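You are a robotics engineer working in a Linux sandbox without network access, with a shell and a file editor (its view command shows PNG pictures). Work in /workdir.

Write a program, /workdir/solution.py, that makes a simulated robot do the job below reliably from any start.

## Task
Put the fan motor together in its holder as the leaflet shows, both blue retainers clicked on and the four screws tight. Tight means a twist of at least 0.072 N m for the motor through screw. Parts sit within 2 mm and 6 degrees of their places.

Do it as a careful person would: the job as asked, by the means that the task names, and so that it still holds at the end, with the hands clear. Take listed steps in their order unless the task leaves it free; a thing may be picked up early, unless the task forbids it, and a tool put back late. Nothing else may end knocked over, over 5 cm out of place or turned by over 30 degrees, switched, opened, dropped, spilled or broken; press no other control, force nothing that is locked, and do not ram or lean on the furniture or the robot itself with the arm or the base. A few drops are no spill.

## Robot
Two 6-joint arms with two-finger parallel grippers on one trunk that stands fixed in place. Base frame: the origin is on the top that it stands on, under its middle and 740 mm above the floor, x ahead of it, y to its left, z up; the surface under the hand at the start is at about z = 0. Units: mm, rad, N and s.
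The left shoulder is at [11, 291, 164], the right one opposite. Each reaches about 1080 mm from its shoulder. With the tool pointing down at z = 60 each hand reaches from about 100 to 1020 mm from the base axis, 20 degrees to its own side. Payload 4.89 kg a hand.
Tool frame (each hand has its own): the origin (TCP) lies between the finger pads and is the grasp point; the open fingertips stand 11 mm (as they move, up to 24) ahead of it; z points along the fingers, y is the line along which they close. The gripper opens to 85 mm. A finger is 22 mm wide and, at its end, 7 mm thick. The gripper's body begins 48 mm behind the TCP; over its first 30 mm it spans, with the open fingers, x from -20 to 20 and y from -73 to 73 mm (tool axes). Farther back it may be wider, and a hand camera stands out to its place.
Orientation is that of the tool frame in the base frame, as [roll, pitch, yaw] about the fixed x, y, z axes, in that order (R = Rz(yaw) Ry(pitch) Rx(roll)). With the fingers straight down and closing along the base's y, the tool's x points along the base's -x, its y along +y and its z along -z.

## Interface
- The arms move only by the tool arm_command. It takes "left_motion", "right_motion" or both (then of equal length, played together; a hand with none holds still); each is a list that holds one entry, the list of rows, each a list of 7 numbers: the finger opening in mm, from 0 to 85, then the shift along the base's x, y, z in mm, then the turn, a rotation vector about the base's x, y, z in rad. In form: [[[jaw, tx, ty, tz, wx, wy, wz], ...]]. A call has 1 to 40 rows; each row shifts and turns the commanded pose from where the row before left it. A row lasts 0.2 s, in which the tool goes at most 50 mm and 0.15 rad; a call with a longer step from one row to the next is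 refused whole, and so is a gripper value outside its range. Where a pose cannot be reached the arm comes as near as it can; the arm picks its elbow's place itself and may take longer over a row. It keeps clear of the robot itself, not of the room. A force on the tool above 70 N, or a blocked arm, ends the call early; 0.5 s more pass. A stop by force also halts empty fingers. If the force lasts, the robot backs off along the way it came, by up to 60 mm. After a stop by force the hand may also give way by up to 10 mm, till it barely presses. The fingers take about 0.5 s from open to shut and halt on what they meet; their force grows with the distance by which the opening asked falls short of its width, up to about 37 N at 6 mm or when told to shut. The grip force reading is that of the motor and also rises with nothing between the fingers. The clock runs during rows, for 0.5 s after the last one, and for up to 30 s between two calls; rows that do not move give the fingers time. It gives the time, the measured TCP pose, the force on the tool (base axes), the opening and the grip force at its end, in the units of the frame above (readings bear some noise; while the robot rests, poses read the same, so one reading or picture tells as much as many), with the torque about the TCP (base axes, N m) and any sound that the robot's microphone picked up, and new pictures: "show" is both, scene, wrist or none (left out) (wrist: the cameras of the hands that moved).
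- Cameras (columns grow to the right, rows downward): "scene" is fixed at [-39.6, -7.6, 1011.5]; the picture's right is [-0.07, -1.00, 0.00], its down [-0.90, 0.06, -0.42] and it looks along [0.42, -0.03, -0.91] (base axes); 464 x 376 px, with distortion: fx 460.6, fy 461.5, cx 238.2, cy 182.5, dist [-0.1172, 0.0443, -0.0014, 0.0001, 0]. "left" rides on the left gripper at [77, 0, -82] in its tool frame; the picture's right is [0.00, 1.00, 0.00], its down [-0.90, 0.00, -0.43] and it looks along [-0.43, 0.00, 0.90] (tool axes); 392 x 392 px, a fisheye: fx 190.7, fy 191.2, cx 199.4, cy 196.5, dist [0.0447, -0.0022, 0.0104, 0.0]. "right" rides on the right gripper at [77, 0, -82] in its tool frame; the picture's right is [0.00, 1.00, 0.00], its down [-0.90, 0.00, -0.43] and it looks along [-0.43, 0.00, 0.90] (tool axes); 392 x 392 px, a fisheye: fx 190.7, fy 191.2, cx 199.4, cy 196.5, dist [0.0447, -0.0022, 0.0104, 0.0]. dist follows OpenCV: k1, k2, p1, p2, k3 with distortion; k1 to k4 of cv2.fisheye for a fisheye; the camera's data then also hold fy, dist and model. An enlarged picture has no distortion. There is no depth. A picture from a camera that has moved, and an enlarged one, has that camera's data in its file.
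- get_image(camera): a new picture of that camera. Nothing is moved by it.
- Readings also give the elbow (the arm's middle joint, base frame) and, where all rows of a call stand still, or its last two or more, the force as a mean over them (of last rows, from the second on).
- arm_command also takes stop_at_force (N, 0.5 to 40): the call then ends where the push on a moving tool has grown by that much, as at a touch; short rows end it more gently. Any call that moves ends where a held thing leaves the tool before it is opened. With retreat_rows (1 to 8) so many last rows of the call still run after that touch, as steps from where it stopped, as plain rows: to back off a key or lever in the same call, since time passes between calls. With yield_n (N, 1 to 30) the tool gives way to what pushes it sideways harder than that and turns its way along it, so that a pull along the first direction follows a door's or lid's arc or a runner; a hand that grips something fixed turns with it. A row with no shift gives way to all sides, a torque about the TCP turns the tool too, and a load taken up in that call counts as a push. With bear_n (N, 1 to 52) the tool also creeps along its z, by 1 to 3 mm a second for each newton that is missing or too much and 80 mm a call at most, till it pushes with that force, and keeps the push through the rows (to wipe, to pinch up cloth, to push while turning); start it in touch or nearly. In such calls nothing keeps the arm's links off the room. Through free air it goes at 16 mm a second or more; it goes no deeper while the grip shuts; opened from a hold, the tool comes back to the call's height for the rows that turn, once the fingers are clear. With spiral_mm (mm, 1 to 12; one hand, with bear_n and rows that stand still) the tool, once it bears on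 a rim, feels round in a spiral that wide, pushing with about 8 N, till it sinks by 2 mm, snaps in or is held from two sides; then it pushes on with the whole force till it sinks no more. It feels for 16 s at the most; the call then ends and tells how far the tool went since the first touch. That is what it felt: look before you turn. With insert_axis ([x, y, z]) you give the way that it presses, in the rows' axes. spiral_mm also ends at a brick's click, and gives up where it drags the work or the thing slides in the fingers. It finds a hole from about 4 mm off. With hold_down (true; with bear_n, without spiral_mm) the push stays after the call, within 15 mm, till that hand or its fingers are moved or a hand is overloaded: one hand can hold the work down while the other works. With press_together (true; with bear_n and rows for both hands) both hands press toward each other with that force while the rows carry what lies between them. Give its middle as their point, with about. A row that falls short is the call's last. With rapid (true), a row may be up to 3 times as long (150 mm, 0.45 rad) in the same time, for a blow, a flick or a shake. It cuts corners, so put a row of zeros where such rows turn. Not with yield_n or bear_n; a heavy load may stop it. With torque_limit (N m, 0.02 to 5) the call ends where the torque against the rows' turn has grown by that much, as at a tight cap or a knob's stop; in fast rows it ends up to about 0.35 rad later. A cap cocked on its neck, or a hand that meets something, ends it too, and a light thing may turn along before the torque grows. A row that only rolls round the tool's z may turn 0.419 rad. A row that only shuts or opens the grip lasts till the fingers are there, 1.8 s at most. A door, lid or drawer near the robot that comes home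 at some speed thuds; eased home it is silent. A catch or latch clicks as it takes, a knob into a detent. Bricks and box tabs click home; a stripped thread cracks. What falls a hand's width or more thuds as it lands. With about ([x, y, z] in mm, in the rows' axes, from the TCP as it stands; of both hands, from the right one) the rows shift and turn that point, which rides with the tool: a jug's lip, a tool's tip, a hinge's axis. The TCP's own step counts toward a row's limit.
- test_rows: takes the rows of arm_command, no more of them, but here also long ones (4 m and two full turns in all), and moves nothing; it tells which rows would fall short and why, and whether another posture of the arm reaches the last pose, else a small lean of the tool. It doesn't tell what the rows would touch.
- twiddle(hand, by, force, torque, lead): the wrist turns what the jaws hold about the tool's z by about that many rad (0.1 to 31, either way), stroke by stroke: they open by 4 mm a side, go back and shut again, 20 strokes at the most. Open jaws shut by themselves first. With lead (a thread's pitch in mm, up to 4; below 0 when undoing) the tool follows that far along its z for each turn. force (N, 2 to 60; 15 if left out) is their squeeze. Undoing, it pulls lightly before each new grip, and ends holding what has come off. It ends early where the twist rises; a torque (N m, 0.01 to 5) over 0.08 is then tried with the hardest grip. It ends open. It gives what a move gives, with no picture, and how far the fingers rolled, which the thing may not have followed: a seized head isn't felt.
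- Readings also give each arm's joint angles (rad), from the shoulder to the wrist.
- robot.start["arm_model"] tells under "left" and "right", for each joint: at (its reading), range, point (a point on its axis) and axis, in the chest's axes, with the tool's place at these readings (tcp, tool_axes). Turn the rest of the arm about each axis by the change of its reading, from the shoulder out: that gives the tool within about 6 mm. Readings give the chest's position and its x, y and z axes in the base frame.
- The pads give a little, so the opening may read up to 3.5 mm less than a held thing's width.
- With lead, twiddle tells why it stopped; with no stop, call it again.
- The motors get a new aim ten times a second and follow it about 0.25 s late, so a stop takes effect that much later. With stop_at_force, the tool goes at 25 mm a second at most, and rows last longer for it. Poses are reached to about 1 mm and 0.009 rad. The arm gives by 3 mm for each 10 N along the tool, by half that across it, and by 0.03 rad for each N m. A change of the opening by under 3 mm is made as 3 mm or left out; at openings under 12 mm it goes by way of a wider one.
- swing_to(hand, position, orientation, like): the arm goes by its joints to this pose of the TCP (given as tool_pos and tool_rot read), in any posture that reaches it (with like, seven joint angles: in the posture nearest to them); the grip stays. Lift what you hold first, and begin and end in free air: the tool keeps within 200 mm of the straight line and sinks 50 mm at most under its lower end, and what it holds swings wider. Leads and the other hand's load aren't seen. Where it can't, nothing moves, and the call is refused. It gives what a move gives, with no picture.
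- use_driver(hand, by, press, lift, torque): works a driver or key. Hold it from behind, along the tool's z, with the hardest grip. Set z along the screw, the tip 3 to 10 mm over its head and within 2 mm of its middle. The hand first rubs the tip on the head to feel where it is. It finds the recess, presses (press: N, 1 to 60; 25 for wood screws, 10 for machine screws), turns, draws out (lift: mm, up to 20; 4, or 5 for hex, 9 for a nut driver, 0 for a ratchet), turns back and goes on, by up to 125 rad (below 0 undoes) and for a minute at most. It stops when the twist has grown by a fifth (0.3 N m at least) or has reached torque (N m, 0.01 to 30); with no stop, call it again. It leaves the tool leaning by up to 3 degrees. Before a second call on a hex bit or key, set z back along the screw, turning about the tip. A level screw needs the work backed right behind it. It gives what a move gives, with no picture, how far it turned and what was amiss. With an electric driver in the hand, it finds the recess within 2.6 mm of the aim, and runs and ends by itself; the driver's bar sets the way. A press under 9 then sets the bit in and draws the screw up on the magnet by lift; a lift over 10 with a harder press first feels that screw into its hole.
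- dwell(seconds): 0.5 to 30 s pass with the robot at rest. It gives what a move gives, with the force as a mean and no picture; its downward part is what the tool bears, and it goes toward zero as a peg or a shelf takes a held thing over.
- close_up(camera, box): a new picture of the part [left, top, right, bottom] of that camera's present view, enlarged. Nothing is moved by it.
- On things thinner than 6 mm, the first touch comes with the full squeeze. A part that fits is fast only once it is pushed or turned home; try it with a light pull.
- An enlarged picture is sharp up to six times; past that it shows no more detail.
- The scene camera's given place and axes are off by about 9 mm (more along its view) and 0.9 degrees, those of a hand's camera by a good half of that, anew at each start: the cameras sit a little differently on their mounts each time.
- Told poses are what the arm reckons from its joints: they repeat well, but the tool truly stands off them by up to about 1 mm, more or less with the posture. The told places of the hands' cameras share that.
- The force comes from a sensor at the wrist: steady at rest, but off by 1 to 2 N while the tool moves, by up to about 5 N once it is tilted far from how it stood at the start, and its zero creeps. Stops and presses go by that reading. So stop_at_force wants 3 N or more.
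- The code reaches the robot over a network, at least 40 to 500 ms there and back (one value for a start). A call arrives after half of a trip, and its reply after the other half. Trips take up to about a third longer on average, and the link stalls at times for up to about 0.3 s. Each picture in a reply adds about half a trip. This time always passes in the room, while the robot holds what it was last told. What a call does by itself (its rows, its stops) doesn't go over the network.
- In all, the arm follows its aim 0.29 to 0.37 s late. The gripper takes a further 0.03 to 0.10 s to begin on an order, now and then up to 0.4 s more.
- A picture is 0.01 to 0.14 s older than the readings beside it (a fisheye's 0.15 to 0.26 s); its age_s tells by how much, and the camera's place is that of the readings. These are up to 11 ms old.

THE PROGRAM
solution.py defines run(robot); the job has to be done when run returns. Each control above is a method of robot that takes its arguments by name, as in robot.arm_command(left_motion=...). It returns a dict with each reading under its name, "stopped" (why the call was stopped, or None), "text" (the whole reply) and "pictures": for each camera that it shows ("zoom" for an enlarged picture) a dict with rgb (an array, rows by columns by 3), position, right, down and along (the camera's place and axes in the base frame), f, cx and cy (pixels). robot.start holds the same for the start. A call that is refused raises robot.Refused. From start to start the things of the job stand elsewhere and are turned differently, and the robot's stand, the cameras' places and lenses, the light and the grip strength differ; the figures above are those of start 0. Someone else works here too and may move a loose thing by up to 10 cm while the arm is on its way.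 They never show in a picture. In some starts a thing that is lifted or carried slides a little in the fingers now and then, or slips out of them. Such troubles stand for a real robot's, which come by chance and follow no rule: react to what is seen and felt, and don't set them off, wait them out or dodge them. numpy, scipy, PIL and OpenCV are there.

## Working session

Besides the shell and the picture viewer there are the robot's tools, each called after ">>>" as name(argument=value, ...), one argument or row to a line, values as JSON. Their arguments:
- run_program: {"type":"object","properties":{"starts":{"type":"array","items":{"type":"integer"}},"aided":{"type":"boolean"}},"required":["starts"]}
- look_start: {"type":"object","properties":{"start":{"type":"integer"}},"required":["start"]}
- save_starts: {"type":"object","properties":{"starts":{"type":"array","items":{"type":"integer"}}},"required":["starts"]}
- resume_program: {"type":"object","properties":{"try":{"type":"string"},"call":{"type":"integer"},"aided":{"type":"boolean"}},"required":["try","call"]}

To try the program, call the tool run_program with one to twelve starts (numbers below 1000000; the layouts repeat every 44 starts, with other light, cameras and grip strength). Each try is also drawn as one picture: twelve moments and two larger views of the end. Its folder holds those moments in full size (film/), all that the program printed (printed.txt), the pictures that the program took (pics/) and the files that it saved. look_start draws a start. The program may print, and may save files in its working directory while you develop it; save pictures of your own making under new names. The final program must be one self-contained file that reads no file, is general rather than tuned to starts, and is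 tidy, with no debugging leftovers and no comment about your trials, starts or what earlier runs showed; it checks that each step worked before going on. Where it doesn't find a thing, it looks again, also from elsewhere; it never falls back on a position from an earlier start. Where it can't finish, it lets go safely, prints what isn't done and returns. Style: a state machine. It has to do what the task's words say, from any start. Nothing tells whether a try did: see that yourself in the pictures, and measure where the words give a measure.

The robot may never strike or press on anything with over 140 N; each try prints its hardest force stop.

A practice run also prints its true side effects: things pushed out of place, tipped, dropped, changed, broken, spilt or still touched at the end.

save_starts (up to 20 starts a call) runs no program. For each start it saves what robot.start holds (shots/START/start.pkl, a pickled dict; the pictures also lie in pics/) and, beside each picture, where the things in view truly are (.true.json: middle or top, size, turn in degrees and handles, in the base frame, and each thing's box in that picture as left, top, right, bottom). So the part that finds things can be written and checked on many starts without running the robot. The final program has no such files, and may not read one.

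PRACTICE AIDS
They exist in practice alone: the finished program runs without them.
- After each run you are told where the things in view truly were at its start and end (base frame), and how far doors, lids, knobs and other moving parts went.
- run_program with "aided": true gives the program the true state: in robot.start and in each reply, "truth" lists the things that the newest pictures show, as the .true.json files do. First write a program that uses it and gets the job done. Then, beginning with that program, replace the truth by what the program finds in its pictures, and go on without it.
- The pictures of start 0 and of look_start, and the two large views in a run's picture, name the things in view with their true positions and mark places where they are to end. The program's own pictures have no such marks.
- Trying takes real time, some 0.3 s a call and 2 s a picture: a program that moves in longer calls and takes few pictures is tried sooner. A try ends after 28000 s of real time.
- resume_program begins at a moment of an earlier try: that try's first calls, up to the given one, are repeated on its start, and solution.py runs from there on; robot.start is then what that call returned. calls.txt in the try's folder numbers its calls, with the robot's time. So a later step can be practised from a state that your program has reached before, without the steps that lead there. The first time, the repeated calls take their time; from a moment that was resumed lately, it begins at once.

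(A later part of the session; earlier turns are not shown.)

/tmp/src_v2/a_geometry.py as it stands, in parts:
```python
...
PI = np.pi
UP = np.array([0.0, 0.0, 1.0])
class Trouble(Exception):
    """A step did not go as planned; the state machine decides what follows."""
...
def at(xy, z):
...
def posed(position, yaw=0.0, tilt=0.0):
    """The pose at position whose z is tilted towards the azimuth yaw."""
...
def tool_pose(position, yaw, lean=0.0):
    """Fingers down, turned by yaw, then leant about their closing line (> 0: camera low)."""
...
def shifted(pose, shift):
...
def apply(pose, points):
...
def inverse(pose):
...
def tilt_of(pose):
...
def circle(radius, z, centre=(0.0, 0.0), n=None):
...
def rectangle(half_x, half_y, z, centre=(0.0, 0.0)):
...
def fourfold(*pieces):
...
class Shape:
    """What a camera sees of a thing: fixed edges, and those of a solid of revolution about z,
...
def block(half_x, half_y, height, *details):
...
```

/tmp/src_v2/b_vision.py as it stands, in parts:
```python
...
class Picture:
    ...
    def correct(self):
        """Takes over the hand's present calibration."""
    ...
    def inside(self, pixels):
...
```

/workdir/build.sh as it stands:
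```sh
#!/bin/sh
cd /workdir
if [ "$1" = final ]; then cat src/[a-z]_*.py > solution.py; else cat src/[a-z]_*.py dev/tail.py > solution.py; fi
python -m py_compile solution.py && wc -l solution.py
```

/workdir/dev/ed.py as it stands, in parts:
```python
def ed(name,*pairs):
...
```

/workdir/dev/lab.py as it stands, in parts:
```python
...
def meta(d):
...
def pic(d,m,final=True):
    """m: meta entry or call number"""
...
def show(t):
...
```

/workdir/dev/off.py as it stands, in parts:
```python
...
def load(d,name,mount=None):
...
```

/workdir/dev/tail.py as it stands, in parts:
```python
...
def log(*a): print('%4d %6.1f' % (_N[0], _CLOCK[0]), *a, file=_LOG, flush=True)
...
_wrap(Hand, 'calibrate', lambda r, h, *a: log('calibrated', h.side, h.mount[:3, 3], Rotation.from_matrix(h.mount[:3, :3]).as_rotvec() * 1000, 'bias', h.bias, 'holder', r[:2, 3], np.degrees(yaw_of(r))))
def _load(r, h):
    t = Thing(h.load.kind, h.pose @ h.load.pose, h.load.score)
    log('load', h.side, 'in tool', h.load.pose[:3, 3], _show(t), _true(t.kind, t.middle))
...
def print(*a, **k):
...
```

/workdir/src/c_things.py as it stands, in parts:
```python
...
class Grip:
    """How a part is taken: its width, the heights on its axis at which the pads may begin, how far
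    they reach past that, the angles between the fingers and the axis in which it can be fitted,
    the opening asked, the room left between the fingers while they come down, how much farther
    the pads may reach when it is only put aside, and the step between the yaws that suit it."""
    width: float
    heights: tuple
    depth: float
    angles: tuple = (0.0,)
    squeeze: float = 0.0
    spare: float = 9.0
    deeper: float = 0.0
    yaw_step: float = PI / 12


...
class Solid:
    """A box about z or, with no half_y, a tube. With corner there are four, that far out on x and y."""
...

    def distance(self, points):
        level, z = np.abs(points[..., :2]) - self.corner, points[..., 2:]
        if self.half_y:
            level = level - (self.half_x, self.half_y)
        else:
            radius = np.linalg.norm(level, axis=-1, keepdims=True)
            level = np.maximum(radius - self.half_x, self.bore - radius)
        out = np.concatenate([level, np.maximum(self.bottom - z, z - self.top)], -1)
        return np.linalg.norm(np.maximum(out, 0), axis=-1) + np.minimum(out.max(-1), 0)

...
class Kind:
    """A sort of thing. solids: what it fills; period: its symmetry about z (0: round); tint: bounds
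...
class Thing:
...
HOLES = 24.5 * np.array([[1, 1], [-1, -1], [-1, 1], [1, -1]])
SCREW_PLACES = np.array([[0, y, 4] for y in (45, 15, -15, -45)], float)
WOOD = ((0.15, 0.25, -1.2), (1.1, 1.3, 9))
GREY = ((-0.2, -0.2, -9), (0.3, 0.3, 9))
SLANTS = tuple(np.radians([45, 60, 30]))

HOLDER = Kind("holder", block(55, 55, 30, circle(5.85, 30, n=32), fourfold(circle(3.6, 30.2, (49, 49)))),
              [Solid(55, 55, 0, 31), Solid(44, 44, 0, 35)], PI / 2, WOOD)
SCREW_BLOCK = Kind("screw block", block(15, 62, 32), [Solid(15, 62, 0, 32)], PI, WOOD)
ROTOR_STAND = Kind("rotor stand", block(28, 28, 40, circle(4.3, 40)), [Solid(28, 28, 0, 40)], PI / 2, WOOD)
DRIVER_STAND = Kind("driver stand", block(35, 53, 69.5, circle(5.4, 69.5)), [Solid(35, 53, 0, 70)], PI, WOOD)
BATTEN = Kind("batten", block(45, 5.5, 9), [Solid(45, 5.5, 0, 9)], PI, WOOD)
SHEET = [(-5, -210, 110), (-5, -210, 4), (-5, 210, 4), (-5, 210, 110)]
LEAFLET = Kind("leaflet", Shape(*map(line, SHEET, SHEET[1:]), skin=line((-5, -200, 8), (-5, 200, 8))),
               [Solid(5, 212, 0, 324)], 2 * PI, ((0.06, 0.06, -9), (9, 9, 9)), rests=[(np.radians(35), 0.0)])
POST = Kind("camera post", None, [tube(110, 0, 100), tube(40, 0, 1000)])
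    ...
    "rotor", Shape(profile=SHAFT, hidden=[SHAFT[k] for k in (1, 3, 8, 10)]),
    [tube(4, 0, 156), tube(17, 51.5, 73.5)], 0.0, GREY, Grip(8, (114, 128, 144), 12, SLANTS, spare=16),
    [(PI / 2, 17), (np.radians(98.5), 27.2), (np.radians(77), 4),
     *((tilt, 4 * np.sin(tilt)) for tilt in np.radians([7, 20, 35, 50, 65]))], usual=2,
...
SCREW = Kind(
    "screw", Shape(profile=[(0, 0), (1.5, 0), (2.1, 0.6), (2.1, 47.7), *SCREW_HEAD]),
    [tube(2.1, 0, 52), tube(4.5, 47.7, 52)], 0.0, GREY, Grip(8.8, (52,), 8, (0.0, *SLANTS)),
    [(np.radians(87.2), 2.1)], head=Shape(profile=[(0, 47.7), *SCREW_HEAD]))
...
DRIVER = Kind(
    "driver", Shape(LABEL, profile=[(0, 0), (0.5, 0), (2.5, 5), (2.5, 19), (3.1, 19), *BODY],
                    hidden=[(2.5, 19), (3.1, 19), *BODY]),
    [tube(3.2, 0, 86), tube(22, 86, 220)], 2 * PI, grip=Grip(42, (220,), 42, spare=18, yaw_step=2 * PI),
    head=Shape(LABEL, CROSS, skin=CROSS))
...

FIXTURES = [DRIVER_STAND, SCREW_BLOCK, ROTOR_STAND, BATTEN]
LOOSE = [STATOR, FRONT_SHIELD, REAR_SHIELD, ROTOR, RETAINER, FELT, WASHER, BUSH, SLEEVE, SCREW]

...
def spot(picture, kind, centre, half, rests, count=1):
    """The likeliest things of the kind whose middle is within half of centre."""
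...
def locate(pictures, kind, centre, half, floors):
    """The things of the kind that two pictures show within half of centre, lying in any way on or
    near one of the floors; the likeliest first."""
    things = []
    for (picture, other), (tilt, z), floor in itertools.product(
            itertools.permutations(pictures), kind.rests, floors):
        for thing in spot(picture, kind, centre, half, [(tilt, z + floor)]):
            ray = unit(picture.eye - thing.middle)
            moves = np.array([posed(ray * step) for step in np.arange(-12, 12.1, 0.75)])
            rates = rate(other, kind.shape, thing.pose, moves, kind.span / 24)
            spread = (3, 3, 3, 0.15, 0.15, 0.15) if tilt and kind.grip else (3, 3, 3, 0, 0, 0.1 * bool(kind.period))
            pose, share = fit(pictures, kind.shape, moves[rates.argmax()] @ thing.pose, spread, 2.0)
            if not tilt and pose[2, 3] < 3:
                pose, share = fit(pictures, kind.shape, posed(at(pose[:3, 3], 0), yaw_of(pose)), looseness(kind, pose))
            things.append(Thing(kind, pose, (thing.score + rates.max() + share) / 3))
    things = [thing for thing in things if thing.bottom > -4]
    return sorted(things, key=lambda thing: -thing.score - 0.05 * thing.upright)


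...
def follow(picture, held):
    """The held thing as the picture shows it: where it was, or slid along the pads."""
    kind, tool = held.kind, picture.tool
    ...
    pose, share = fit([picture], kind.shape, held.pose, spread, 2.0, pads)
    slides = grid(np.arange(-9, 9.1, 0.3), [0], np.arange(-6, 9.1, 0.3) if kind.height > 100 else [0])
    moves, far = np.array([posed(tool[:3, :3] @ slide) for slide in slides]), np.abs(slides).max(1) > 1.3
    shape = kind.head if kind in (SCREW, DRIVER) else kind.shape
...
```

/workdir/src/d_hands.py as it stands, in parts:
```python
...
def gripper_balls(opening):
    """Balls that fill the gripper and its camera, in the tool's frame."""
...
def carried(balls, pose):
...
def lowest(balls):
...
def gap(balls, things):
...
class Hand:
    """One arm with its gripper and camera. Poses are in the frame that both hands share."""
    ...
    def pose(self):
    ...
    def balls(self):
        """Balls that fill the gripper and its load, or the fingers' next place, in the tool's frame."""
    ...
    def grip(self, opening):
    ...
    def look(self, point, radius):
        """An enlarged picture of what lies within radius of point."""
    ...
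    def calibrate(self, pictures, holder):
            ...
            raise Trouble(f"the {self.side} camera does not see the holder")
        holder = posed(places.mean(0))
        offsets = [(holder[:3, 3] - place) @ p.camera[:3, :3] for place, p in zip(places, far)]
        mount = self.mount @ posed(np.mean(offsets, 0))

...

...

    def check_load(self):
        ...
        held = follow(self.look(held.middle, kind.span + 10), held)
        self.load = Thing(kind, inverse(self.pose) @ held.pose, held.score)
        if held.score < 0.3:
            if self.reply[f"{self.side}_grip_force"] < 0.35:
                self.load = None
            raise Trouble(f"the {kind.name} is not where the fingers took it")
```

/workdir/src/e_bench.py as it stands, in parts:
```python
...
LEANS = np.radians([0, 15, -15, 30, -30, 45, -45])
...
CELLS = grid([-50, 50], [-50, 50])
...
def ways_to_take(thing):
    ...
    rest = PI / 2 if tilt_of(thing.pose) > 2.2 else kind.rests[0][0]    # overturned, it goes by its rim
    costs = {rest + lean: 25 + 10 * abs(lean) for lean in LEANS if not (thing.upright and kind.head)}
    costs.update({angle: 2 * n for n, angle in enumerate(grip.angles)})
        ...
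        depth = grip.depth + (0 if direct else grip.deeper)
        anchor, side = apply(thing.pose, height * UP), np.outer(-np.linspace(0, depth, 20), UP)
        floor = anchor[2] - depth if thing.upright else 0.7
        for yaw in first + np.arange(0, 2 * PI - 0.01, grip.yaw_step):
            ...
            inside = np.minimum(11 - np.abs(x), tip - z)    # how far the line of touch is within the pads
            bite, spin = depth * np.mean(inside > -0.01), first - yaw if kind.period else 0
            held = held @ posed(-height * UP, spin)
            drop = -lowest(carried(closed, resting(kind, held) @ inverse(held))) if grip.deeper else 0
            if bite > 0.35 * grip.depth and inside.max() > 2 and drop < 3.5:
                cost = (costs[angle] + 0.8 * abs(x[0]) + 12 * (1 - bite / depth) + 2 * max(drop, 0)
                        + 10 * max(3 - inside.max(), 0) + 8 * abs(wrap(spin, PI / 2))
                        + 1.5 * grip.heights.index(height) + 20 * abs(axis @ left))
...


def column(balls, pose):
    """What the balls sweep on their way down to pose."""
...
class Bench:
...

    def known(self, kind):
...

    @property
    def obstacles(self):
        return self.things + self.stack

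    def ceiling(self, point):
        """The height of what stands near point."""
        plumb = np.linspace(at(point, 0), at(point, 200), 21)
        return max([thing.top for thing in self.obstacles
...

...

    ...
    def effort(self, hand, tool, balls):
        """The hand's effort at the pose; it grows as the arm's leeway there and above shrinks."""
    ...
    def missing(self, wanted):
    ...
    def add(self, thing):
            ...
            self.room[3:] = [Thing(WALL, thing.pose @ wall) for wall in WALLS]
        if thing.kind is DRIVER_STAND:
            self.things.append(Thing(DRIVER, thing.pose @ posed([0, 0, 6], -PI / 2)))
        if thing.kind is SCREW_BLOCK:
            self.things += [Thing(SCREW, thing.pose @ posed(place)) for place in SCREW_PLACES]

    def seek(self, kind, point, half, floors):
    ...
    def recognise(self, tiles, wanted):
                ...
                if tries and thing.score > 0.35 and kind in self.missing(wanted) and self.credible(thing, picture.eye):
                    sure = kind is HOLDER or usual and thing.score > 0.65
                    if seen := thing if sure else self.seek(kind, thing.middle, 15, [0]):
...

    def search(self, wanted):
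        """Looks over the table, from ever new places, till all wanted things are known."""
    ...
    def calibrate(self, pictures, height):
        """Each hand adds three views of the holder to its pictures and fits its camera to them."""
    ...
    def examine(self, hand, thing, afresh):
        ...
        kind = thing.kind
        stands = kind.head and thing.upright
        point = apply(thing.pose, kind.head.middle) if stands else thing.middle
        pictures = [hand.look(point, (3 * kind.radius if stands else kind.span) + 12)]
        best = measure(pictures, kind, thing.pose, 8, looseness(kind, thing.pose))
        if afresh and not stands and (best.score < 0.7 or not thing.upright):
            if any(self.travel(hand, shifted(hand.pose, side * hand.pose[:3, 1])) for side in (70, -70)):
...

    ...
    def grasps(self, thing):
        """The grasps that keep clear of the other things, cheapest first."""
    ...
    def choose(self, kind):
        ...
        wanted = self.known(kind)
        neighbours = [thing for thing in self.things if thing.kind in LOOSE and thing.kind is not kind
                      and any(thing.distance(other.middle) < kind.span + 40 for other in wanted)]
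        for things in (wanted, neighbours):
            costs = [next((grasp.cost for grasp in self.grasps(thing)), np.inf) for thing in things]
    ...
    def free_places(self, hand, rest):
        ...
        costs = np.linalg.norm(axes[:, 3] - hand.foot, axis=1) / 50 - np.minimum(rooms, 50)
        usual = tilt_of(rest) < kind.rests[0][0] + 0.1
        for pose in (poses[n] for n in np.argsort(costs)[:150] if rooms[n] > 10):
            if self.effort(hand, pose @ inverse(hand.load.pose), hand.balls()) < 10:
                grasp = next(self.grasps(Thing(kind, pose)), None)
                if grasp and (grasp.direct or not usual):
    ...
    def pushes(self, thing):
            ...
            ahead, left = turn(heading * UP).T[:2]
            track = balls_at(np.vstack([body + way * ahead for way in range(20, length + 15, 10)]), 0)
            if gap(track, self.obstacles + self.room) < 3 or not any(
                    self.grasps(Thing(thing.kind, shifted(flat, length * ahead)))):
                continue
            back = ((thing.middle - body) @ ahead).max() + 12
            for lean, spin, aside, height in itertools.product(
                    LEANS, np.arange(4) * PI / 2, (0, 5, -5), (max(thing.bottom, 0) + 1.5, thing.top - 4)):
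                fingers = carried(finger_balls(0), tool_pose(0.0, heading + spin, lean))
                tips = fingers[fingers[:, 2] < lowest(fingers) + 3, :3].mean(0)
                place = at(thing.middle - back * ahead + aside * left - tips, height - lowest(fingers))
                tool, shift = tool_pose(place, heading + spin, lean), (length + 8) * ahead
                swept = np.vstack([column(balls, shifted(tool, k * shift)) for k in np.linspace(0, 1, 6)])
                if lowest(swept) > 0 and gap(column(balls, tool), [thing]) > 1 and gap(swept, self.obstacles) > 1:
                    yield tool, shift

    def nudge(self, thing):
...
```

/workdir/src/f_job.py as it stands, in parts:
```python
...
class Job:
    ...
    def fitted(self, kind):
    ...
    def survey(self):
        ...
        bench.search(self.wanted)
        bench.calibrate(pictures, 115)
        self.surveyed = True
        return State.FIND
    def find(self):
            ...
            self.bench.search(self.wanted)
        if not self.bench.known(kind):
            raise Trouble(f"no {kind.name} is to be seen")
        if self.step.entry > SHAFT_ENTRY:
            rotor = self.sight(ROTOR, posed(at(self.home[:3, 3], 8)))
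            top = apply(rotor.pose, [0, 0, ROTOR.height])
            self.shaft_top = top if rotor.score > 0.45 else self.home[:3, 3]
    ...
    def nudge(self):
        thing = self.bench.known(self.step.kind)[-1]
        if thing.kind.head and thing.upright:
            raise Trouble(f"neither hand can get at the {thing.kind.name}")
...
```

View /workdir/t.png

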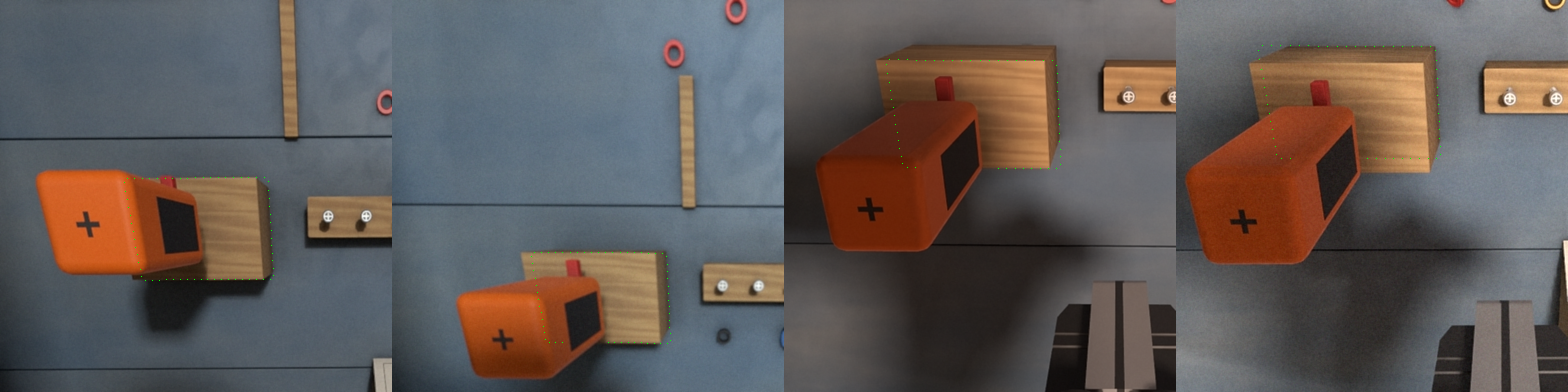

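```bash
cd /workdir && for r in runs/02[1-7]_*; do n=$(grep -c "" $r/log.txt); echo "$(basename $r): $(grep "slipped\|not where the fingers" $r/log.txt | awk '{printf "%s@%s ", $6, $2}' | cut -c1-120) | $(tail -1 $r/log.txt | cut -c1-50)"; done
```

```text
021_start0:  |  820 1240.1 END done 0 cpu 73
021_start1:  |  686  935.6 END done 6 cpu 41
022_start0:  |  838 1905.0 END done 17 cpu 70
022_start1:  |  262  440.0 END done 5 cpu 30
022_start2:  |  102  202.5 END done 0 cpu 2
022_start3:  |   93  183.8 END done 0 cpu 24
023_start0:  |  445  799.1 END done 6 cpu 65
023_start1: felt@1445.5 felt@1507.1 felt@1575.7 felt@1641.5  |  930 1676.0 END done 16 cpu 81
023_start10:  | 1335 1853.6 END done 14 cpu 65
023_start11:  |  753 1485.7 END done 15 cpu 48
023_start2: felt@1333.0  |  789 1573.9 END done 18 cpu 55
023_start3:  |  244  405.0 END done 3 cpu 39
023_start4:  |  506  707.5 END done 9 cpu 45
023_start5:  |  258  441.1   measure rotor 0.69 tint [ 0.1   0.07
023_start6:  |  450  877.8 END done 9 cpu 42
023_start7: washer@817.1 washer@933.3 washer@1014.1  |  836 1111.3 END done 8 cpu 77
023_start8:  | 1545 2224.8 END done 8 cpu 319
023_start9:  |  278  442.5 END done 3 cpu 33
024_start0:  | 
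025_start44:  | 1111 1507.2 END done 4 cpu 282
025_start45:  |  809 1630.7 END done 18 cpu 136
025_start47: front@259.8  |  194  386.3 END done 0 cpu 49
025_start50: retainer@1426.1 retainer@1431.9 retainer@1777.4 retainer@1782.8  | 1088 2039.4 END done 17 cpu 142
025_start52:  |  510 1024.1 END done 8 cpu 62
025_start54:  |  766 1521.0 END done 18 cpu 108
025_start55: rear@433.2 front@1498.8  | 1317 2259.8 END done 18 cpu 244
025_start57:  |  919 2096.1 END done 18 cpu 149
025_start59: front@727.9  |  789 1517.7 END done 18 cpu 94
025_start9:  |  342  544.6 END done 3 cpu 51
026_start44:  | 
027_start44:  | 1183 1990.5 END done 18 cpu 178
027_start46:  |  830 1745.5 END done 18 cpu 154
027_start47:  |  256  626.9 END done 0 cpu 105
027_start48:  |  809 1643.9 END done 18 cpu 123
027_start50:  | 1079 2163.6 END done 18 cpu 224
027_start52:  | 1308 2591.1 END done 8 cpu 295
027_start56:  |  316  779.3 END done 0 cpu 8
027_start57:  |  845 1961.3 END done 18 cpu 131
027_start58:  |  743 1785.8 END done 18 cpu 106
027_start9: rotor@944.7 rotor@953.3 rotor@964.1 screw@1378.0 screw@1381.7  | 2060 2627.3 END done 14 cpu 283grep: runs/024_start0/log.txt: No such file or directory
grep: runs/024_start0/log.txt: No such file or directory
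tail: cannot open 'runs/024_start0/log.txt' for reading: No such file or directory
grep: runs/026_start44/log.txt: No such file or directory
grep: runs/026_start44/log.txt: No such file or directory
tail: cannot open 'runs/026_start44/log.txt' for reading: No such file or directory
```

```bash
cd /workdir && grep -h "load .* driver" runs/02[3-7]_*/log.txt | awk '{print $7,$8,$9,$10,$11}' | tr -d '[]' | awk '{printf "%.0f,%.0f,%.0f\n",$1,$2,$3}' | sort | uniq -c | sort -rn | head -20; cat dev/ed.py
```

```text
      8 0,1,201
      7 1,2,200
      6 -1,1,200
      5 0,2,199
      5 0,1,199
      4 2,1,199
      4 1,1,201
      4 0,-0,201
      3 1,1,200
      3 0,2,201
      3 0,1,200
      3 -0,1,201
      2 2,0,199
      2 1,3,201
      2 0,0,200
      2 0,-1,201
      2 -1,1,199
      2 -1,0,200
      2 -0,1,200
      2 -0,1,199
def ed(name,*pairs):
    import glob
    p=glob.glob(f'/workdir/src/{name}*.py')[0] if len(name)==1 else name; s=open(p).read()
    for a,b in zip(pairs[::2],pairs[1::2]):
        assert s.count(a)==1,(name,s.count(a),a)
        s=s.replace(a,b)
    open(p,'w').write(s)
```

```bash
cd /workdir && export OMP_NUM_THREADS=1 && python - <<'EOF'
exec(open('/workdir/dev/ed.py').read())
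ed('c','''DRIVER_STAND = Kind("driver stand", block(35, 53, 69.5, circle(5.4, 69.5)), [Solid(35, 53, 0, 70)], PI, WOOD)
''','''IN_STAND = [(0, 92), (12, 92), (25, 124), (24.9, 226), (0, 226)]    # the orange driver, which hides part of it
DRIVER_STAND = Kind(
    "driver stand", Shape(rectangle(35, 53, 69.5), profile=IN_STAND, hidden=IN_STAND,
                          skin=np.vstack([circle(15, 226.5), circle(25.5, 150)])),
    [Solid(35, 53, 0, 70)], PI, ((0.58, 0.25, -9), (9, 9, 9)))
''',
'''HOLDER = Kind("holder", block(55, 55, 30, circle(5.85, 30, n=32), fourfold(circle(3.6, 30.2, (49, 49)))),
              [Solid(55, 55, 0, 31), Solid(44, 44, 0, 35)], PI / 2, WOOD)
''','''HOLDER = Kind(    # a camera that is not yet calibrated sees it too high or too low
    "holder", block(55, 55, 30, circle(5.85, 30, n=32), fourfold(circle(3.6, 30.2, (49, 49)))),
    [Solid(55, 55, 0, 31), Solid(44, 44, 0, 35)], PI / 2, WOOD,
    rests=[(0.0, z) for z in (0, 8, -8, 16, -16, 24, -24)], usual=7)
''',
'''[Solid(5, 212, 0, 324)], 2 * PI, ((0.06, 0.06, -9), (9, 9, 9)), rests=[(np.radians(35), 0.0)])''',
'''[Solid(5, 212, 0, 324), Solid(20, 212, 70, 324)], 2 * PI, ((0.06, 0.06, -9), (9, 9, 9)),
               rests=[(np.radians(35), 0.0)])''',
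'''            if not tilt and pose[2, 3] < 3:
''','''            if not tilt and (pose[2, 3] < 3 or not kind.grip):
''',
'''FIXTURES = [DRIVER_STAND, SCREW_BLOCK, ROTOR_STAND, BATTEN]
''','''SEATS = {DRIVER_STAND: (DRIVER, [posed([0, 0, 6], -PI / 2)]),
         SCREW_BLOCK: (SCREW, [posed([0, y, 4]) for y in (45, 15, -15, -45)])}
FIXTURES = [DRIVER_STAND, SCREW_BLOCK, ROTOR_STAND, BATTEN]
''',
'''SCREW_PLACES = np.array([[0, y, 4] for y in (45, 15, -15, -45)], float)
''','')
ed('d','''        holder = posed(places.mean(0))
''','''        holder = posed(at(places.mean(0), 0))
''')
ed('e','''        if thing.kind is DRIVER_STAND:
            self.things.append(Thing(DRIVER, thing.pose @ posed([0, 0, 6], -PI / 2)))
        if thing.kind is SCREW_BLOCK:
            self.things += [Thing(SCREW, thing.pose @ posed(place)) for place in SCREW_PLACES]
''','''        if thing.kind in SEATS:
            self.stock(thing)

    def stock(self, stand):
        """Expects a thing in each of the stand's seats."""
        kind, seats = SEATS[stand.kind]
        self.things += [Thing(kind, stand.pose @ seat) for seat in seats]
''',
'''sure = kind is HOLDER or usual and thing.score > 0.65''','''sure = kind is HOLDER or usual and thing.score > 0.65 and kind is not DRIVER_STAND''',
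'''            if self.effort(hand, pose @ inverse(hand.load.pose), hand.balls()) < 10:
''','''            tool = pose @ inverse(hand.load.pose)
            if gap(column(opened, tool), self.obstacles) > 8 and self.effort(hand, tool, hand.balls()) < 10:
''',
'''        usual = tilt_of(rest) < kind.rests[0][0] + 0.1
''','''        usual = tilt_of(rest) < kind.rests[0][0] + 0.1
        opened = gripper_balls(kind.grip.width + kind.grip.spare)
''')
ed('f','''        bench.calibrate(pictures, 115)
''','''        for kind in bench.missing([LEAFLET, *SEATS]):
            raise Trouble(f"the {kind.name} is nowhere to be seen")
        bench.calibrate(pictures, 115)
''',
'''        if not self.bench.known(kind):
            raise Trouble(f"no {kind.name} is to be seen")
''','''        if not self.bench.known(kind):
            for stand in (stand for stand, (held, _) in SEATS.items() if held is kind):
                self.bench.stock(self.fitted(stand))
            raise Trouble(f"no {kind.name} is to be seen")
''')
EOF
grep -h " load " runs/02[57]_*/log.txt | python -c "
import sys,re,collections,numpy as np
D=collections.defaultdict(list)
for l in sys.stdin:
    m=re.search(r'\] ([a-z ]+) foot .* sc ([0-9.]+)',l); D[m[1]].append(float(m[2]))
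for k,v in D.items(): print(k,len(v),np.sort(v)[:12],np.median(v))
"
cat > /tmp/a.py <<'EOF'
exec(open('/workdir/dev/lab.py').read())
d='027_start56'; M=meta(d)
c=[m for m in M if m['who'] in('<listcomp>','search')][:18]
P=[(pic(d,m,False),m['point'][:2]) for m in c]
f=sorted([t for p,ce in P for cell in CELLS for t in spot(p,HOLDER,ce+cell,50,HOLDER.rests)],key=lambda t:-t.score)
for t in f[:4]: print(show(t))
holder=f[0].pose
class R: start=pickle.load(open('/workdir/shots/12/start.pkl','rb'))
for side in ('left','right'):
    h=Hand(R,side); ms=[m for m in M if m['who']=='calibrate' and m['side']==side][:3]
    ps=[pic(d,m,False) for m in ms]
    if not ps: continue
    for p in ps: p.hand=h; p.correct()
    h.lens_pose=inverse(ps[0].told_tool)@ps[0].told
    for p in ps: print([show(t) for t in spot(p,HOLDER,holder[:3,3],30,HOLDER.rests)])
    print(side,h.calibrate(ps,holder)[:3,3],h.mount[:3,3])
EOF
python /tmp/a.py
```

```text
rear end shield 37 [0.23 0.26 0.63 0.63 0.66 0.68 0.69 0.69 0.69 0.69 0.7  0.7 ] 0.74
bush 58 [0.74 0.75 0.76 0.77 0.77 0.78 0.78 0.78 0.79 0.79 0.79 0.8 ] 0.85
felt ring 59 [0.65 0.68 0.71 0.73 0.73 0.75 0.76 0.76 0.76 0.77 0.77 0.77] 0.8
retainer 78 [0.18 0.2  0.23 0.24 0.3  0.34 0.35 0.38 0.4  0.4  0.41 0.45] 0.71
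washer 63 [0.8  0.8  0.81 0.82 0.82 0.82 0.82 0.83 0.83 0.83 0.83 0.84] 0.89
stator 38 [0.31 0.31 0.31 0.32 0.58 0.68 0.7  0.72 0.73 0.74 0.78 0.78] 0.835
rotor 35 [0.25 0.28 0.6  0.64 0.65 0.67 0.68 0.69 0.69 0.7  0.71 0.72] 0.76
sleeve 30 [0.77 0.78 0.78 0.79 0.79 0.79 0.79 0.8  0.8  0.8  0.81 0.82] 0.83
front end shield 30 [0.61 0.75 0.76 0.77 0.78 0.79 0.79 0.79 0.79 0.79 0.81 0.81] 0.83
screw 107 [0.28 0.29 0.41 0.43 0.43 0.44 0.44 0.45 0.45 0.46 0.46 0.48] 0.58
driver 72 [0.6  0.64 0.64 0.64 0.65 0.65 0.65 0.65 0.65 0.66 0.66 0.66] 0.77
holder foot [327.25 -22.84 -16.  ] mid [327.25 -22.84   1.5 ] yaw -0.2 tilt 0.0 az 0 sc 0.82
holder foot [327.21 -22.83 -16.  ] mid [327.21 -22.83   1.5 ] yaw -0.2 tilt 0.0 az 0 sc 0.80
holder foot [ 448.18 -383.29   16.  ] mid [ 448.18 -383.29   33.5 ] yaw -0.1 tilt 0.0 az 0 sc 0.28
['holder foot [318.99 -25.78  -8.  ] mid [318.99 -25.78   9.5 ] yaw 0.1 tilt 0.0 az 0 sc 0.70']
['holder foot [324.15 -28.57  -8.  ] mid [324.15 -28.57   9.5 ] yaw 0.1 tilt 0.0 az 0 sc 0.72']
['holder foot [323.77 -22.16  -8.  ] mid [323.77 -22.16   9.5 ] yaw 0.2 tilt 0.0 az 0 sc 0.69']
left [321.05 -25.18   0.  ] [ 0.38 -1.8  -6.6 ]
['holder foot [322.38 -31.36 -16.  ] mid [322.38 -31.36   1.5 ] yaw -0.2 tilt 0.0 az 0 sc 0.85']
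['holder foot [323.97 -19.85 -16.  ] mid [323.97 -19.85   1.5 ] yaw -0.2 tilt 0.0 az 0 sc 0.82']
['holder foot [313.44 -24.23 -16.  ] mid [313.44 -24.23   1.5 ] yaw -0.1 tilt 0.0 az 0 sc 0.78']
right [320.09 -25.16   0.  ] [ -0.99   1.92 -17.86]
```

```bash
cd /workdir && for r in runs/027_*; do echo "# $r"; awk '/STATE PICK 6/{f=1} /STATE CONFIRM 6/{f=0} f' $r/log.txt | grep " grasp \| load \|PRINT" | sed 's/ foot .* yaw / yaw /; s/  */ /g' | cut -c1-130 | awk '/grasp/{g=$0;next} {if(g)print g; g=""; print}' | head -9; done 2>&1 | head -60
```

```text
# runs/027_start44
 444 704.5 grasp left [374.35 211.24 121.82] [13.36 38.47] held [80.61 0. 93.09] 
 449 715.3 load left in tool [81. 0.35 93.98] rotor yaw 142.0 tilt 7 z [80.0, 241.0] d=[ 0.62 -0.44 -1.14]
 452 720.1 load left in tool [80.94 0.56 93.88] rotor yaw 128.0 tilt 1 z [108.0, 264.0] d=[ 0.07 0.35 -1.25]
# runs/027_start46
 296 578.1 grasp right [188.07 102.94 28.26] [ 56.32 -43.81] held [80.61 0. 93.09] 
 301 587.6 load right in tool [80.05 0.24 93.33] rotor yaw 146.0 tilt 90 z [57.0, 92.0] d=[-0.34 -1.02 0.64]
 304 594.4 load right in tool [80.04 0.35 93. ] rotor yaw 134.0 tilt 1 z [107.0, 263.0] d=[-1.44 -0.48 -0.72]
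# runs/027_start47
# runs/027_start48
 344 612.2 grasp left [460.8 82.98 26.89] [120.81 -43.95] held [80.61 0. 93.09] 
 350 622.7 load left in tool [80.43 -0.23 93.48] rotor yaw -149.0 tilt 90 z [57.0, 92.0] d=[ 1.07 -1.58 0.38]
 354 633.4 load left in tool [81. 0.45 93.2 ] rotor yaw 90.0 tilt 1 z [107.0, 264.0] d=[-0.08 -0.04 -0.55]
# runs/027_start50
 329 604.3 grasp right [417.19 -35.1 27.62] [-38.11 -30.2 ] held [98.73 0. 69.48] 
 334 620.8 load right in tool [99.44 -0.29 69.45] rotor yaw 52.0 tilt 90 z [58.0, 93.0] d=[-0.65 0.12 -0.58]
 338 632.6 load right in tool [99.57 -0.65 70.49] rotor yaw -135.0 tilt 0 z [106.0, 262.0] d=[ 0.48 1.11 -0.43]
# runs/027_start52
 940 1760.0 grasp right [158.94 239.98 27.49] [156.19 29.55] held [ 98.73 0. -44.52] INDIRECT
 944 1764.4 PRINT pick: the rotor is no longer where it was seen
1140 2217.7 PRINT find: no rotor is to be seen
1184 2301.7 grasp left [255.88 197.31 27.49] [-23.84 -43.74] held [80.61 0. 93.09] 
1189 2312.1 load left in tool [81.68 -0.85 92.45] rotor yaw 66.0 tilt 90 z [57.0, 92.0] d=[-0.19 -0.24 1. ]
1192 2320.1 load left in tool [81.02 -0.71 92.78] rotor yaw 45.0 tilt 1 z [106.0, 263.0] d=[-0.34 -0.18 -0.62]
# runs/027_start56
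# runs/027_start57
 320 687.6 grasp left [407.31 -15.34 33.19] [ 32.24 -30.02] held [92.93 0. 72.6 ] 
 324 695.6 PRINT pick: the fingers met something at the rotor
 336 726.5 grasp right [407.2 -15.28 33.99] [ 32.19 -30.02] held [92.93 0. 72.6 ] 
 340 734.8 PRINT pick: the fingers met something at the rotor
 350 755.2 grasp right [404.99 -16.88 37.22] [32.16 -0.04] held [114. 0. 19.68] INDIRECT
 355 765.1 load right in tool [113.79 -0.05 19.82] rotor yaw -58.0 tilt 90 z [46.0, 83.0] d=[ 0.12 -0.15 0.2 ]
 375 814.0 grasp left [281.83 107.12 27.64] [ -2.05 -29.88] held [98.73 0. 69.48] 
 381 829.0 load left in tool [99.49 -0.1 69.21] rotor yaw -92.0 tilt 90 z [53.0, 101.0] d=[-0.38 -0.49 -0.12]
 384 837.5 load left in tool [99.4 -0.12 69.96] rotor yaw -169.0 tilt 1 z [106.0, 263.0] d=[ 0.9 -0.83 -0.97]
# runs/027_start58
 302 652.4 grasp left [516.98 304.72 36.7 ] [12.78 0. ] held [114. 0. 19.68] INDIRECT
 307 662.5 load left in tool [114.23 0.31 20.41] rotor yaw 103.0 tilt 90 z [47.0, 82.0] d=[-0.06 0.9 -0.88]
 325 702.4 grasp left [402.17 212.6 27.45] [ 3.4 -30.02] held [98.73 0. 69.48] 
 330 715.8 load left in tool [98.95 0.28 69.59] rotor yaw 93.0 tilt 90 z [51.0, 100.0] d=[-0.04 0.82 -0.57]
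 333 723.4 load left in tool [99.51 0.19 69.93] rotor yaw 124.0 tilt 1 z [106.0, 263.0] d=[-0.13 0.04 -1.04]
# runs/027_start9
 517 936.3 grasp left [353.31 288.53 39.21] [ 7.57 -30.09] held [88.12 0. 75.71] 
 522 944.7 load left in tool [87.26 -0.31 76.23] rotor yaw 99.0 tilt 61 z [-7.0, 100.0] d=[-3.46 -0.36 16.19]
 522 944.7 PRINT pick: the rotor is not where the fingers took it
 526 953.3 load left in tool [86.32 -0.36 76.03] rotor yaw 47.0 tilt 37 z [118.0, 264.0] d=[-13.85 13.81 -5.78]
 526 953.3 PRINT place: the rotor is not where the fingers took it
 529 964.1 PRINT put_aside: the rotor slipped out of the left hand
 577 1031.2 grasp left [209.4 20.74 28.76] [ 72.04 -29.64] held [98.73 0. 69.48] 
 582 1040.0 load left in tool [97.93 0.35 69.88] rotor yaw 162.0 tilt 90 z [52.0, 96.0] d=[-0.56 -0.19 0.2 ]
 585 1049.2 load left in tool [97.76 -0.18 70.21] rotor yaw 63.0 tilt 1 z [107.0, 264.0] d=[-0.32 0.35 -1.53]
```

```bash
cd /workdir && export OMP_NUM_THREADS=1 && python - <<'EOF'
exec(open('/workdir/dev/ed.py').read())
ed('c','''    the opening asked, the room left between the fingers while they come down, how much farther
    the pads may reach when it is only put aside, and the step between the yaws that suit it."""''',
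'''    the opening asked, the room left between the fingers while they come down, how much farther
    the pads may reach when it is only put aside, how much more of a heavy shaft they must cover,
    and the step between the yaws that suit it."""''',
'''    deeper: float = 0.0
''','''    deeper: float = 0.0
    beyond: float = 0.0
''',
'''Grip(8, (114, 128, 144), 12, SLANTS, spare=16),''','''
    Grip(8, (114, 128, 144), 12, SLANTS, spare=16, beyond=12),''',
'''np.arange(-6, 9.1, 0.3) if kind.height > 100 else [0])''','''np.arange(-6, 9.1, 0.3) if kind.span > 30 else [0])''')
ed('c','0.0, GREY, \n','0.0, GREY,\n')
ed('e','''        anchor, side = apply(thing.pose, height * UP), np.outer(-np.linspace(0, depth, 20), UP)
''','''        anchor, side = apply(thing.pose, height * UP), np.outer(np.linspace(grip.beyond, -depth, 20), UP)
''',
'''            bite, spin = depth * np.mean(inside > -0.01), first - yaw if kind.period else 0
            held = held @ posed(-height * UP, spin)
''','''            bite, spin = np.mean(inside > -0.01), first - yaw if kind.period else 0
            aside, held = abs(held[0, 3]), held @ posed(-height * UP, spin)
''',
'''            if bite > 0.35 * grip.depth and inside.max() > 2 and drop < 3.5:
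                cost = (costs[angle] + 0.8 * abs(x[0]) + 12 * (1 - bite / depth) + 2 * max(drop, 0)
''','''            if bite * (depth + grip.beyond) > 0.35 * grip.depth + grip.beyond and inside.max() > 2 and drop < 3.5:
                cost = (costs[angle] + 0.8 * aside + 12 * (1 - bite) + 2 * max(drop, 0)
''')
ed('d','''        self.load = Thing(kind, inverse(self.pose) @ held.pose, held.score)
        if held.score < 0.3:
            if self.reply[f"{self.side}_grip_force"] < 0.35:
                self.load = None
            raise Trouble(f"the {kind.name} is not where the fingers took it")
''','''        if held.score < (0.35 if kind is SCREW else 0.48):
            if held.score < 0.3 and self.reply[f"{self.side}_grip_force"] < 0.35:
                self.load = None
            raise Trouble(f"the {kind.name} is not where the fingers took it")
        self.load = Thing(kind, inverse(self.pose) @ held.pose, held.score)
''')
ed('/workdir/dev/tail.py','''def _load(r, h):
''','''_follow = follow
def follow(p, held):
    t = _follow(p, held)
    if t.score < 0.5: log('  follow', '%.2f' % t.score, (inverse(p.tool) @ t.pose)[:3, 3])
    return t
def _load(r, h):
    if not h.load: return log('load gone')
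''')
EOF
timeout 550 python dev/t_follow.py 027_start52 027_start46 027_start57 027_start58
```

```text
027_start52 431 stator [0.24 0.04 5.12] 0.80
027_start52 553 stator [-2.75  0.2   5.4 ] 0.94
027_start52 687 stator [ 0.02 -0.09  3.57] 0.92
027_start52 787 stator [-1.89 -0.15  4.43] 0.62
027_start46 435 screw [0.16 0.43 0.01] 0.44
027_start46 438 screw [ 0.13 -0.51 -0.02] 0.41
rear end s (5, 0) ok100% ex0.3 ez0.4 badsc0.00 | (-4, 0) ok100% ex0.3 ez0.4 badsc0.00 | (0, -3.5) ok100% ex0.3 ez0.4 badsc0.00 | (3, -1) ok100% ex0.3 ez0.5 badsc0.00
bush       (5, 0) ok100% ex0.0 ez0.0 badsc0.00 | (-4, 0) ok100% ex0.0 ez0.0 badsc0.00 | (0, -3.5) ok  0% ex2.1 ez3.5 badsc0.53 | (3, -1) ok100% ex0.7 ez1.0 badsc0.00
felt ring  (5, 0) ok100% ex0.0 ez0.0 badsc0.00 | (-4, 0) ok100% ex0.0 ez0.0 badsc0.00 | (0, -3.5) ok  0% ex2.7 ez3.5 badsc0.40 | (3, -1) ok100% ex0.7 ez0.9 badsc0.00
retainer   (5, 0) ok100% ex0.0 ez0.0 badsc0.00 | (-4, 0) ok100% ex0.0 ez0.0 badsc0.00 | (0, -3.5) ok  0% ex1.5 ez3.5 badsc0.38 | (3, -1) ok 53% ex0.9 ez1.0 badsc0.57
washer     (5, 0) ok100% ex0.0 ez0.0 badsc0.00 | (-4, 0) ok100% ex0.0 ez0.0 badsc0.00 | (0, -3.5) ok  0% ex2.7 ez3.5 badsc0.58 | (3, -1) ok100% ex0.7 ez1.0 badsc0.00
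stator     (5, 0) ok100% ex0.1 ez0.2 badsc0.00 | (-4, 0) ok100% ex0.1 ez0.3 badsc0.00 | (0, -3.5) ok100% ex0.1 ez0.2 badsc0.00 | (3, -1) ok100% ex0.1 ez0.1 badsc0.00
rotor      (5, 0) ok100% ex0.1 ez0.2 badsc0.00 | (-4, 0) ok100% ex0.0 ez0.3 badsc0.00 | (0, -3.5) ok 30% ex0.1 ez2.2 badsc0.65 | (3, -1) ok 90% ex0.0 ez0.3 badsc0.44
sleeve     (5, 0) ok100% ex0.0 ez0.0 badsc0.00 | (-4, 0) ok100% ex0.0 ez0.0 badsc0.00 | (0, -3.5) ok  0% ex2.5 ez3.5 badsc0.59 | (3, -1) ok100% ex0.7 ez1.0 badsc0.00
front end  (5, 0) ok100% ex0.1 ez0.2 badsc0.00 | (-4, 0) ok100% ex0.2 ez0.3 badsc0.00 | (0, -3.5) ok100% ex0.2 ez0.3 badsc0.00 | (3, -1) ok100% ex0.1 ez0.2 badsc0.00
screw      (5, 0) ok100% ex0.1 ez0.0 badsc0.00 | (-4, 0) ok100% ex0.1 ez0.0 badsc0.00 | (0, -3.5) ok  0% ex2.5 ez3.5 badsc0.59 | (3, -1) ok 77% ex0.7 ez1.0 badsc0.52
driver     (5, 0) ok 94% ex0.1 ez0.9 badsc0.77 | (-4, 0) ok100% ex0.1 ez0.6 badsc0.00 | (0, -3.5) ok 67% ex0.1 ez1.1 badsc0.50 | (3, -1) ok 94% ex0.1 ez1.1 badsc0.77
```

```bash
cd /workdir && export OMP_NUM_THREADS=1 && python - <<'EOF'
exec(open('/workdir/dev/ed.py').read())
ed('e','''            for lean, spin, aside, height in itertools.product(
                    LEANS, np.arange(4) * PI / 2, (0, 5, -5), (max(thing.bottom, 0) + 1.5, thing.top - 4)):
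''','''            for height, aside, lean, spin in itertools.product(
                    (max(thing.bottom, 0) + 1.5, thing.top - 4), (0, 5, -5), LEANS, np.arange(4) * PI / 2):
''',
'''                tool, shift = tool_pose(place, heading + spin, lean), (length + 8) * ahead
                swept = np.vstack([column(balls, shifted(tool, k * shift)) for k in np.linspace(0, 1, 6)])
                if lowest(swept) > 0 and gap(column(balls, tool), [thing]) > 1 and gap(swept, self.obstacles) > 1:
                    yield tool, shift
''','''                tool = tool_pose(place, heading + spin, lean)
                free = next((way for way in range(0, int(back), 2)
                             if gap(carried(balls, shifted(tool, way * ahead)), [thing]) < 0), 0)
                shift = (free + length) * ahead
                swept = np.vstack([column(balls, shifted(tool, k * shift)) for k in np.linspace(0, 1, 6)])
                if (free and lowest(swept) > 0 and gap(column(balls, tool), [thing]) > 1
                        and gap(swept, self.obstacles) > 1):
                    yield tool, shift
''')
EOF
sed -i 's/^        self.things.remove(thing)\n        for tool, shift in self.pushes/XX/' src/e_bench.py
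(python dev/plan.py 3 0 1 2 4 5 6 7 9 10 > /tmp/plan_a.txt 2>&1 &) ; (python dev/plan.py 8 11 12 13 14 15 16 17 18 19 > /tmp/plan_b.txt 2>&1 &) ; sleep 420; cat /tmp/plan_a.txt /tmp/plan_b.txt
```

```text
3 (0, 0) h=[270. -25.] t=196 rows=3812 ['NUDGE rear end shield [122. 268.  17.] to [174. 320.  17.]', 'IND rear end shield x1 l15 r[174. 320.]', 'IND sleeve x1 l15 r[85. 93.]', 'IND washer x-8 l-45 r[ 153. -318.]', 'IND bush x-3 l-45 r[ 194. -437.]']
0 (0, 0) h=[320. -25.] t=89 rows=3125 ['IND retainer x-3 l-45 r[ 156. -300.]']
1 (0, 0) h=[270. -25.] t=121 rows=3388 ['washer x-7 l0 l[ 195. -319.]', 'IND rotor x0 l0 r[394.  26.]', 'IND washer x-9 l-30 r[ 169. -271.]', 'IND felt ring x1 l15 r[ 81. -55.]']
Traceback (most recent call last):
  File "/workdir/dev/plan.py", line 80, in <module>
    r=trial(v[0],tuple(v[1:]) or (0,0))
  File "/workdir/dev/plan.py", line 60, in trial
    b.put_aside(hand);f.hold={}
    ~~~~~~~~~~~^^^^^^
  File "/workdir/src/e_bench.py", line 459, in put_aside
    poses, height = [self.origin], self.ceiling(self.origin[:3, 3]) + 15
                                                ~~~~~~~~~~~^^^^^^^
TypeError: 'NoneType' object is not subscriptable
```

```bash
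cd /workdir && export OMP_NUM_THREADS=1 && python - <<'EOF'
exec(open('/workdir/dev/ed.py').read())
ed('e','''        neighbours = [thing for thing in self.things if thing.kind in LOOSE and thing.kind is not kind
                      and any(''','''        neighbours = [thing for thing in self.things
                      if thing.kind in LOOSE and thing.kind is not kind and not thing.seated
                      and any(''',
'''for lean in LEANS if not (thing.upright and kind.head)}''','''for lean in LEANS if not thing.seated}''',
'''        stands = kind.head and thing.upright
        point = apply(thing.pose, kind.head.middle) if stands else thing.middle
        pictures = [hand.look(point, (3 * kind.radius if stands else kind.span) + 12)]
''','''        point = apply(thing.pose, kind.head.middle) if thing.seated else thing.middle
        pictures = [hand.look(point, (3 * kind.radius if thing.seated else kind.span) + 12)]
''','if afresh and not stands and','if afresh and not thing.seated and')
ed('c','''    def distance(self, points):
        """How far the points are from the thing (below 0 inside)."""''','''    @property
    def seated(self):
        """Whether it is a long thing that stands in a hole."""
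        return self.upright and self.kind.head is not None

    def distance(self, points):
        """How far the points are from the thing (below 0 inside)."""''')
ed('f','if thing.kind.head and thing.upright:','if thing.seated:')
EOF
(python dev/plan.py 8 11 12 13 14 15 16 17 18 19 > /tmp/plan_b.txt 2>&1 &) ; sleep 560; tail -n +4 /tmp/plan_a.txt; cat /tmp/plan_b.txt
```

```text
2 (0, 0) h=[320. -25.] t=88 rows=3393 ['IND retainer x-3 l-45 r[ 182. -345.]']
4 (0, 0) h=[320.  25.] t=72 rows=3204 ['washer x7 l0 r[ 276. -246.]', 'IND front end shield x-5 l-30 l[137. 250.]']
5 (0, 0) h=[320.  75.] t=61 rows=3155 ['IND rotor x0 l0 l[456. 174.]']
6 (0, 0) h=[270. -75.] t=100 rows=3306 ['IND retainer x0 l-45 r[ 169. -457.]']
7 (0, 0) h=[320. -25.] t=64 rows=3252 []
9 (0, 0) h=[320. -25.] t=74 rows=3149 ['IND felt ring x-5 l-30 r[ 117. -239.]', 'absent retainer']
10 (0, 0) h=[320. -75.] t=89 rows=3327 ['IND retainer x-2 l-30 r[  94. -250.]']
8 (0, 0) h=[320. -25.] t=79 rows=2170 ['NUDGE washer [ 351. -317.    7.] to [ 381. -287.    7.]', 'TROUBLE 8 neither hand can get at the washer at [ 381. -287.    2.]']
11 (0, 0) h=[320.  75.] t=67 rows=3198 []
12 (0, 0) h=[320. -25.] t=80 rows=3351 ['IND washer x-9 l-30 r[ 166. -258.]']
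13 (0, 0) h=[220. -25.] t=74 rows=3448 ['IND stator x-0 l-45 l[171. 330.]', 'IND washer x-9 l-30 r[ 107. -251.]']
14 (0, 0) h=[320.  75.] t=62 rows=3331 ['IND rotor x0 l0 l[482. 296.]']
15 (0, 0) h=[270. -25.] t=84 rows=3262 ['IND front end shield x-1 l-15 r[ 71. 104.]']
16 (0, 0) h=[320.  75.] t=61 rows=3166 []
```

```bash
cd /workdir && export OMP_NUM_THREADS=1 && tail -3 /tmp/plan_b.txt && python - <<'EOF'
exec(open('/workdir/dev/ed.py').read())
ed('e','''            if gap(track, self.obstacles + self.room) < 3 or not any(
                    self.grasps(Thing(thing.kind, shifted(flat, length * ahead)))):
                continue
''','''            ends = (Thing(thing.kind, shifted(flat, (length + more) * ahead)) for more in (-6, 10))
            if gap(track, self.obstacles + self.room) < 3 or not all(any(self.grasps(end)) for end in ends):
                continue
''','range(20, length + 15, 10)','range(20, length + 21, 10)')
EOF
(python dev/plan.py 8 > /tmp/plan_b.txt 2>&1 &) ; python dev/plan.py 3; sleep 5; cat /tmp/plan_b.txt
```

```text
17 (0, 0) h=[320. -25.] t=85 rows=3470 ['IND sleeve x-3 l-45 r[ 166. -377.]']
18 (0, 0) h=[270.  75.] t=72 rows=3164 []
19 (0, 0) h=[320.  75.] t=54 rows=3076 ['absent washer']
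3 (0, 0) h=[270. -25.] t=193 rows=3812 ['NUDGE rear end shield [122. 268.  17.] to [174. 320.  17.]', 'IND rear end shield x1 l15 r[174. 320.]', 'IND sleeve x1 l15 r[85. 93.]', 'IND washer x-8 l-45 r[ 153. -318.]', 'IND bush x-3 l-45 r[ 194. -437.]']
8 (0, 0) h=[320. -25.] t=74 rows=3500 ['NUDGE washer [ 351. -317.    7.] to [ 323. -345.    7.]']
```

```bash
cd /workdir && ./build.sh && cp -r src /tmp/src_v3
```

```text
1765 solution.py
```

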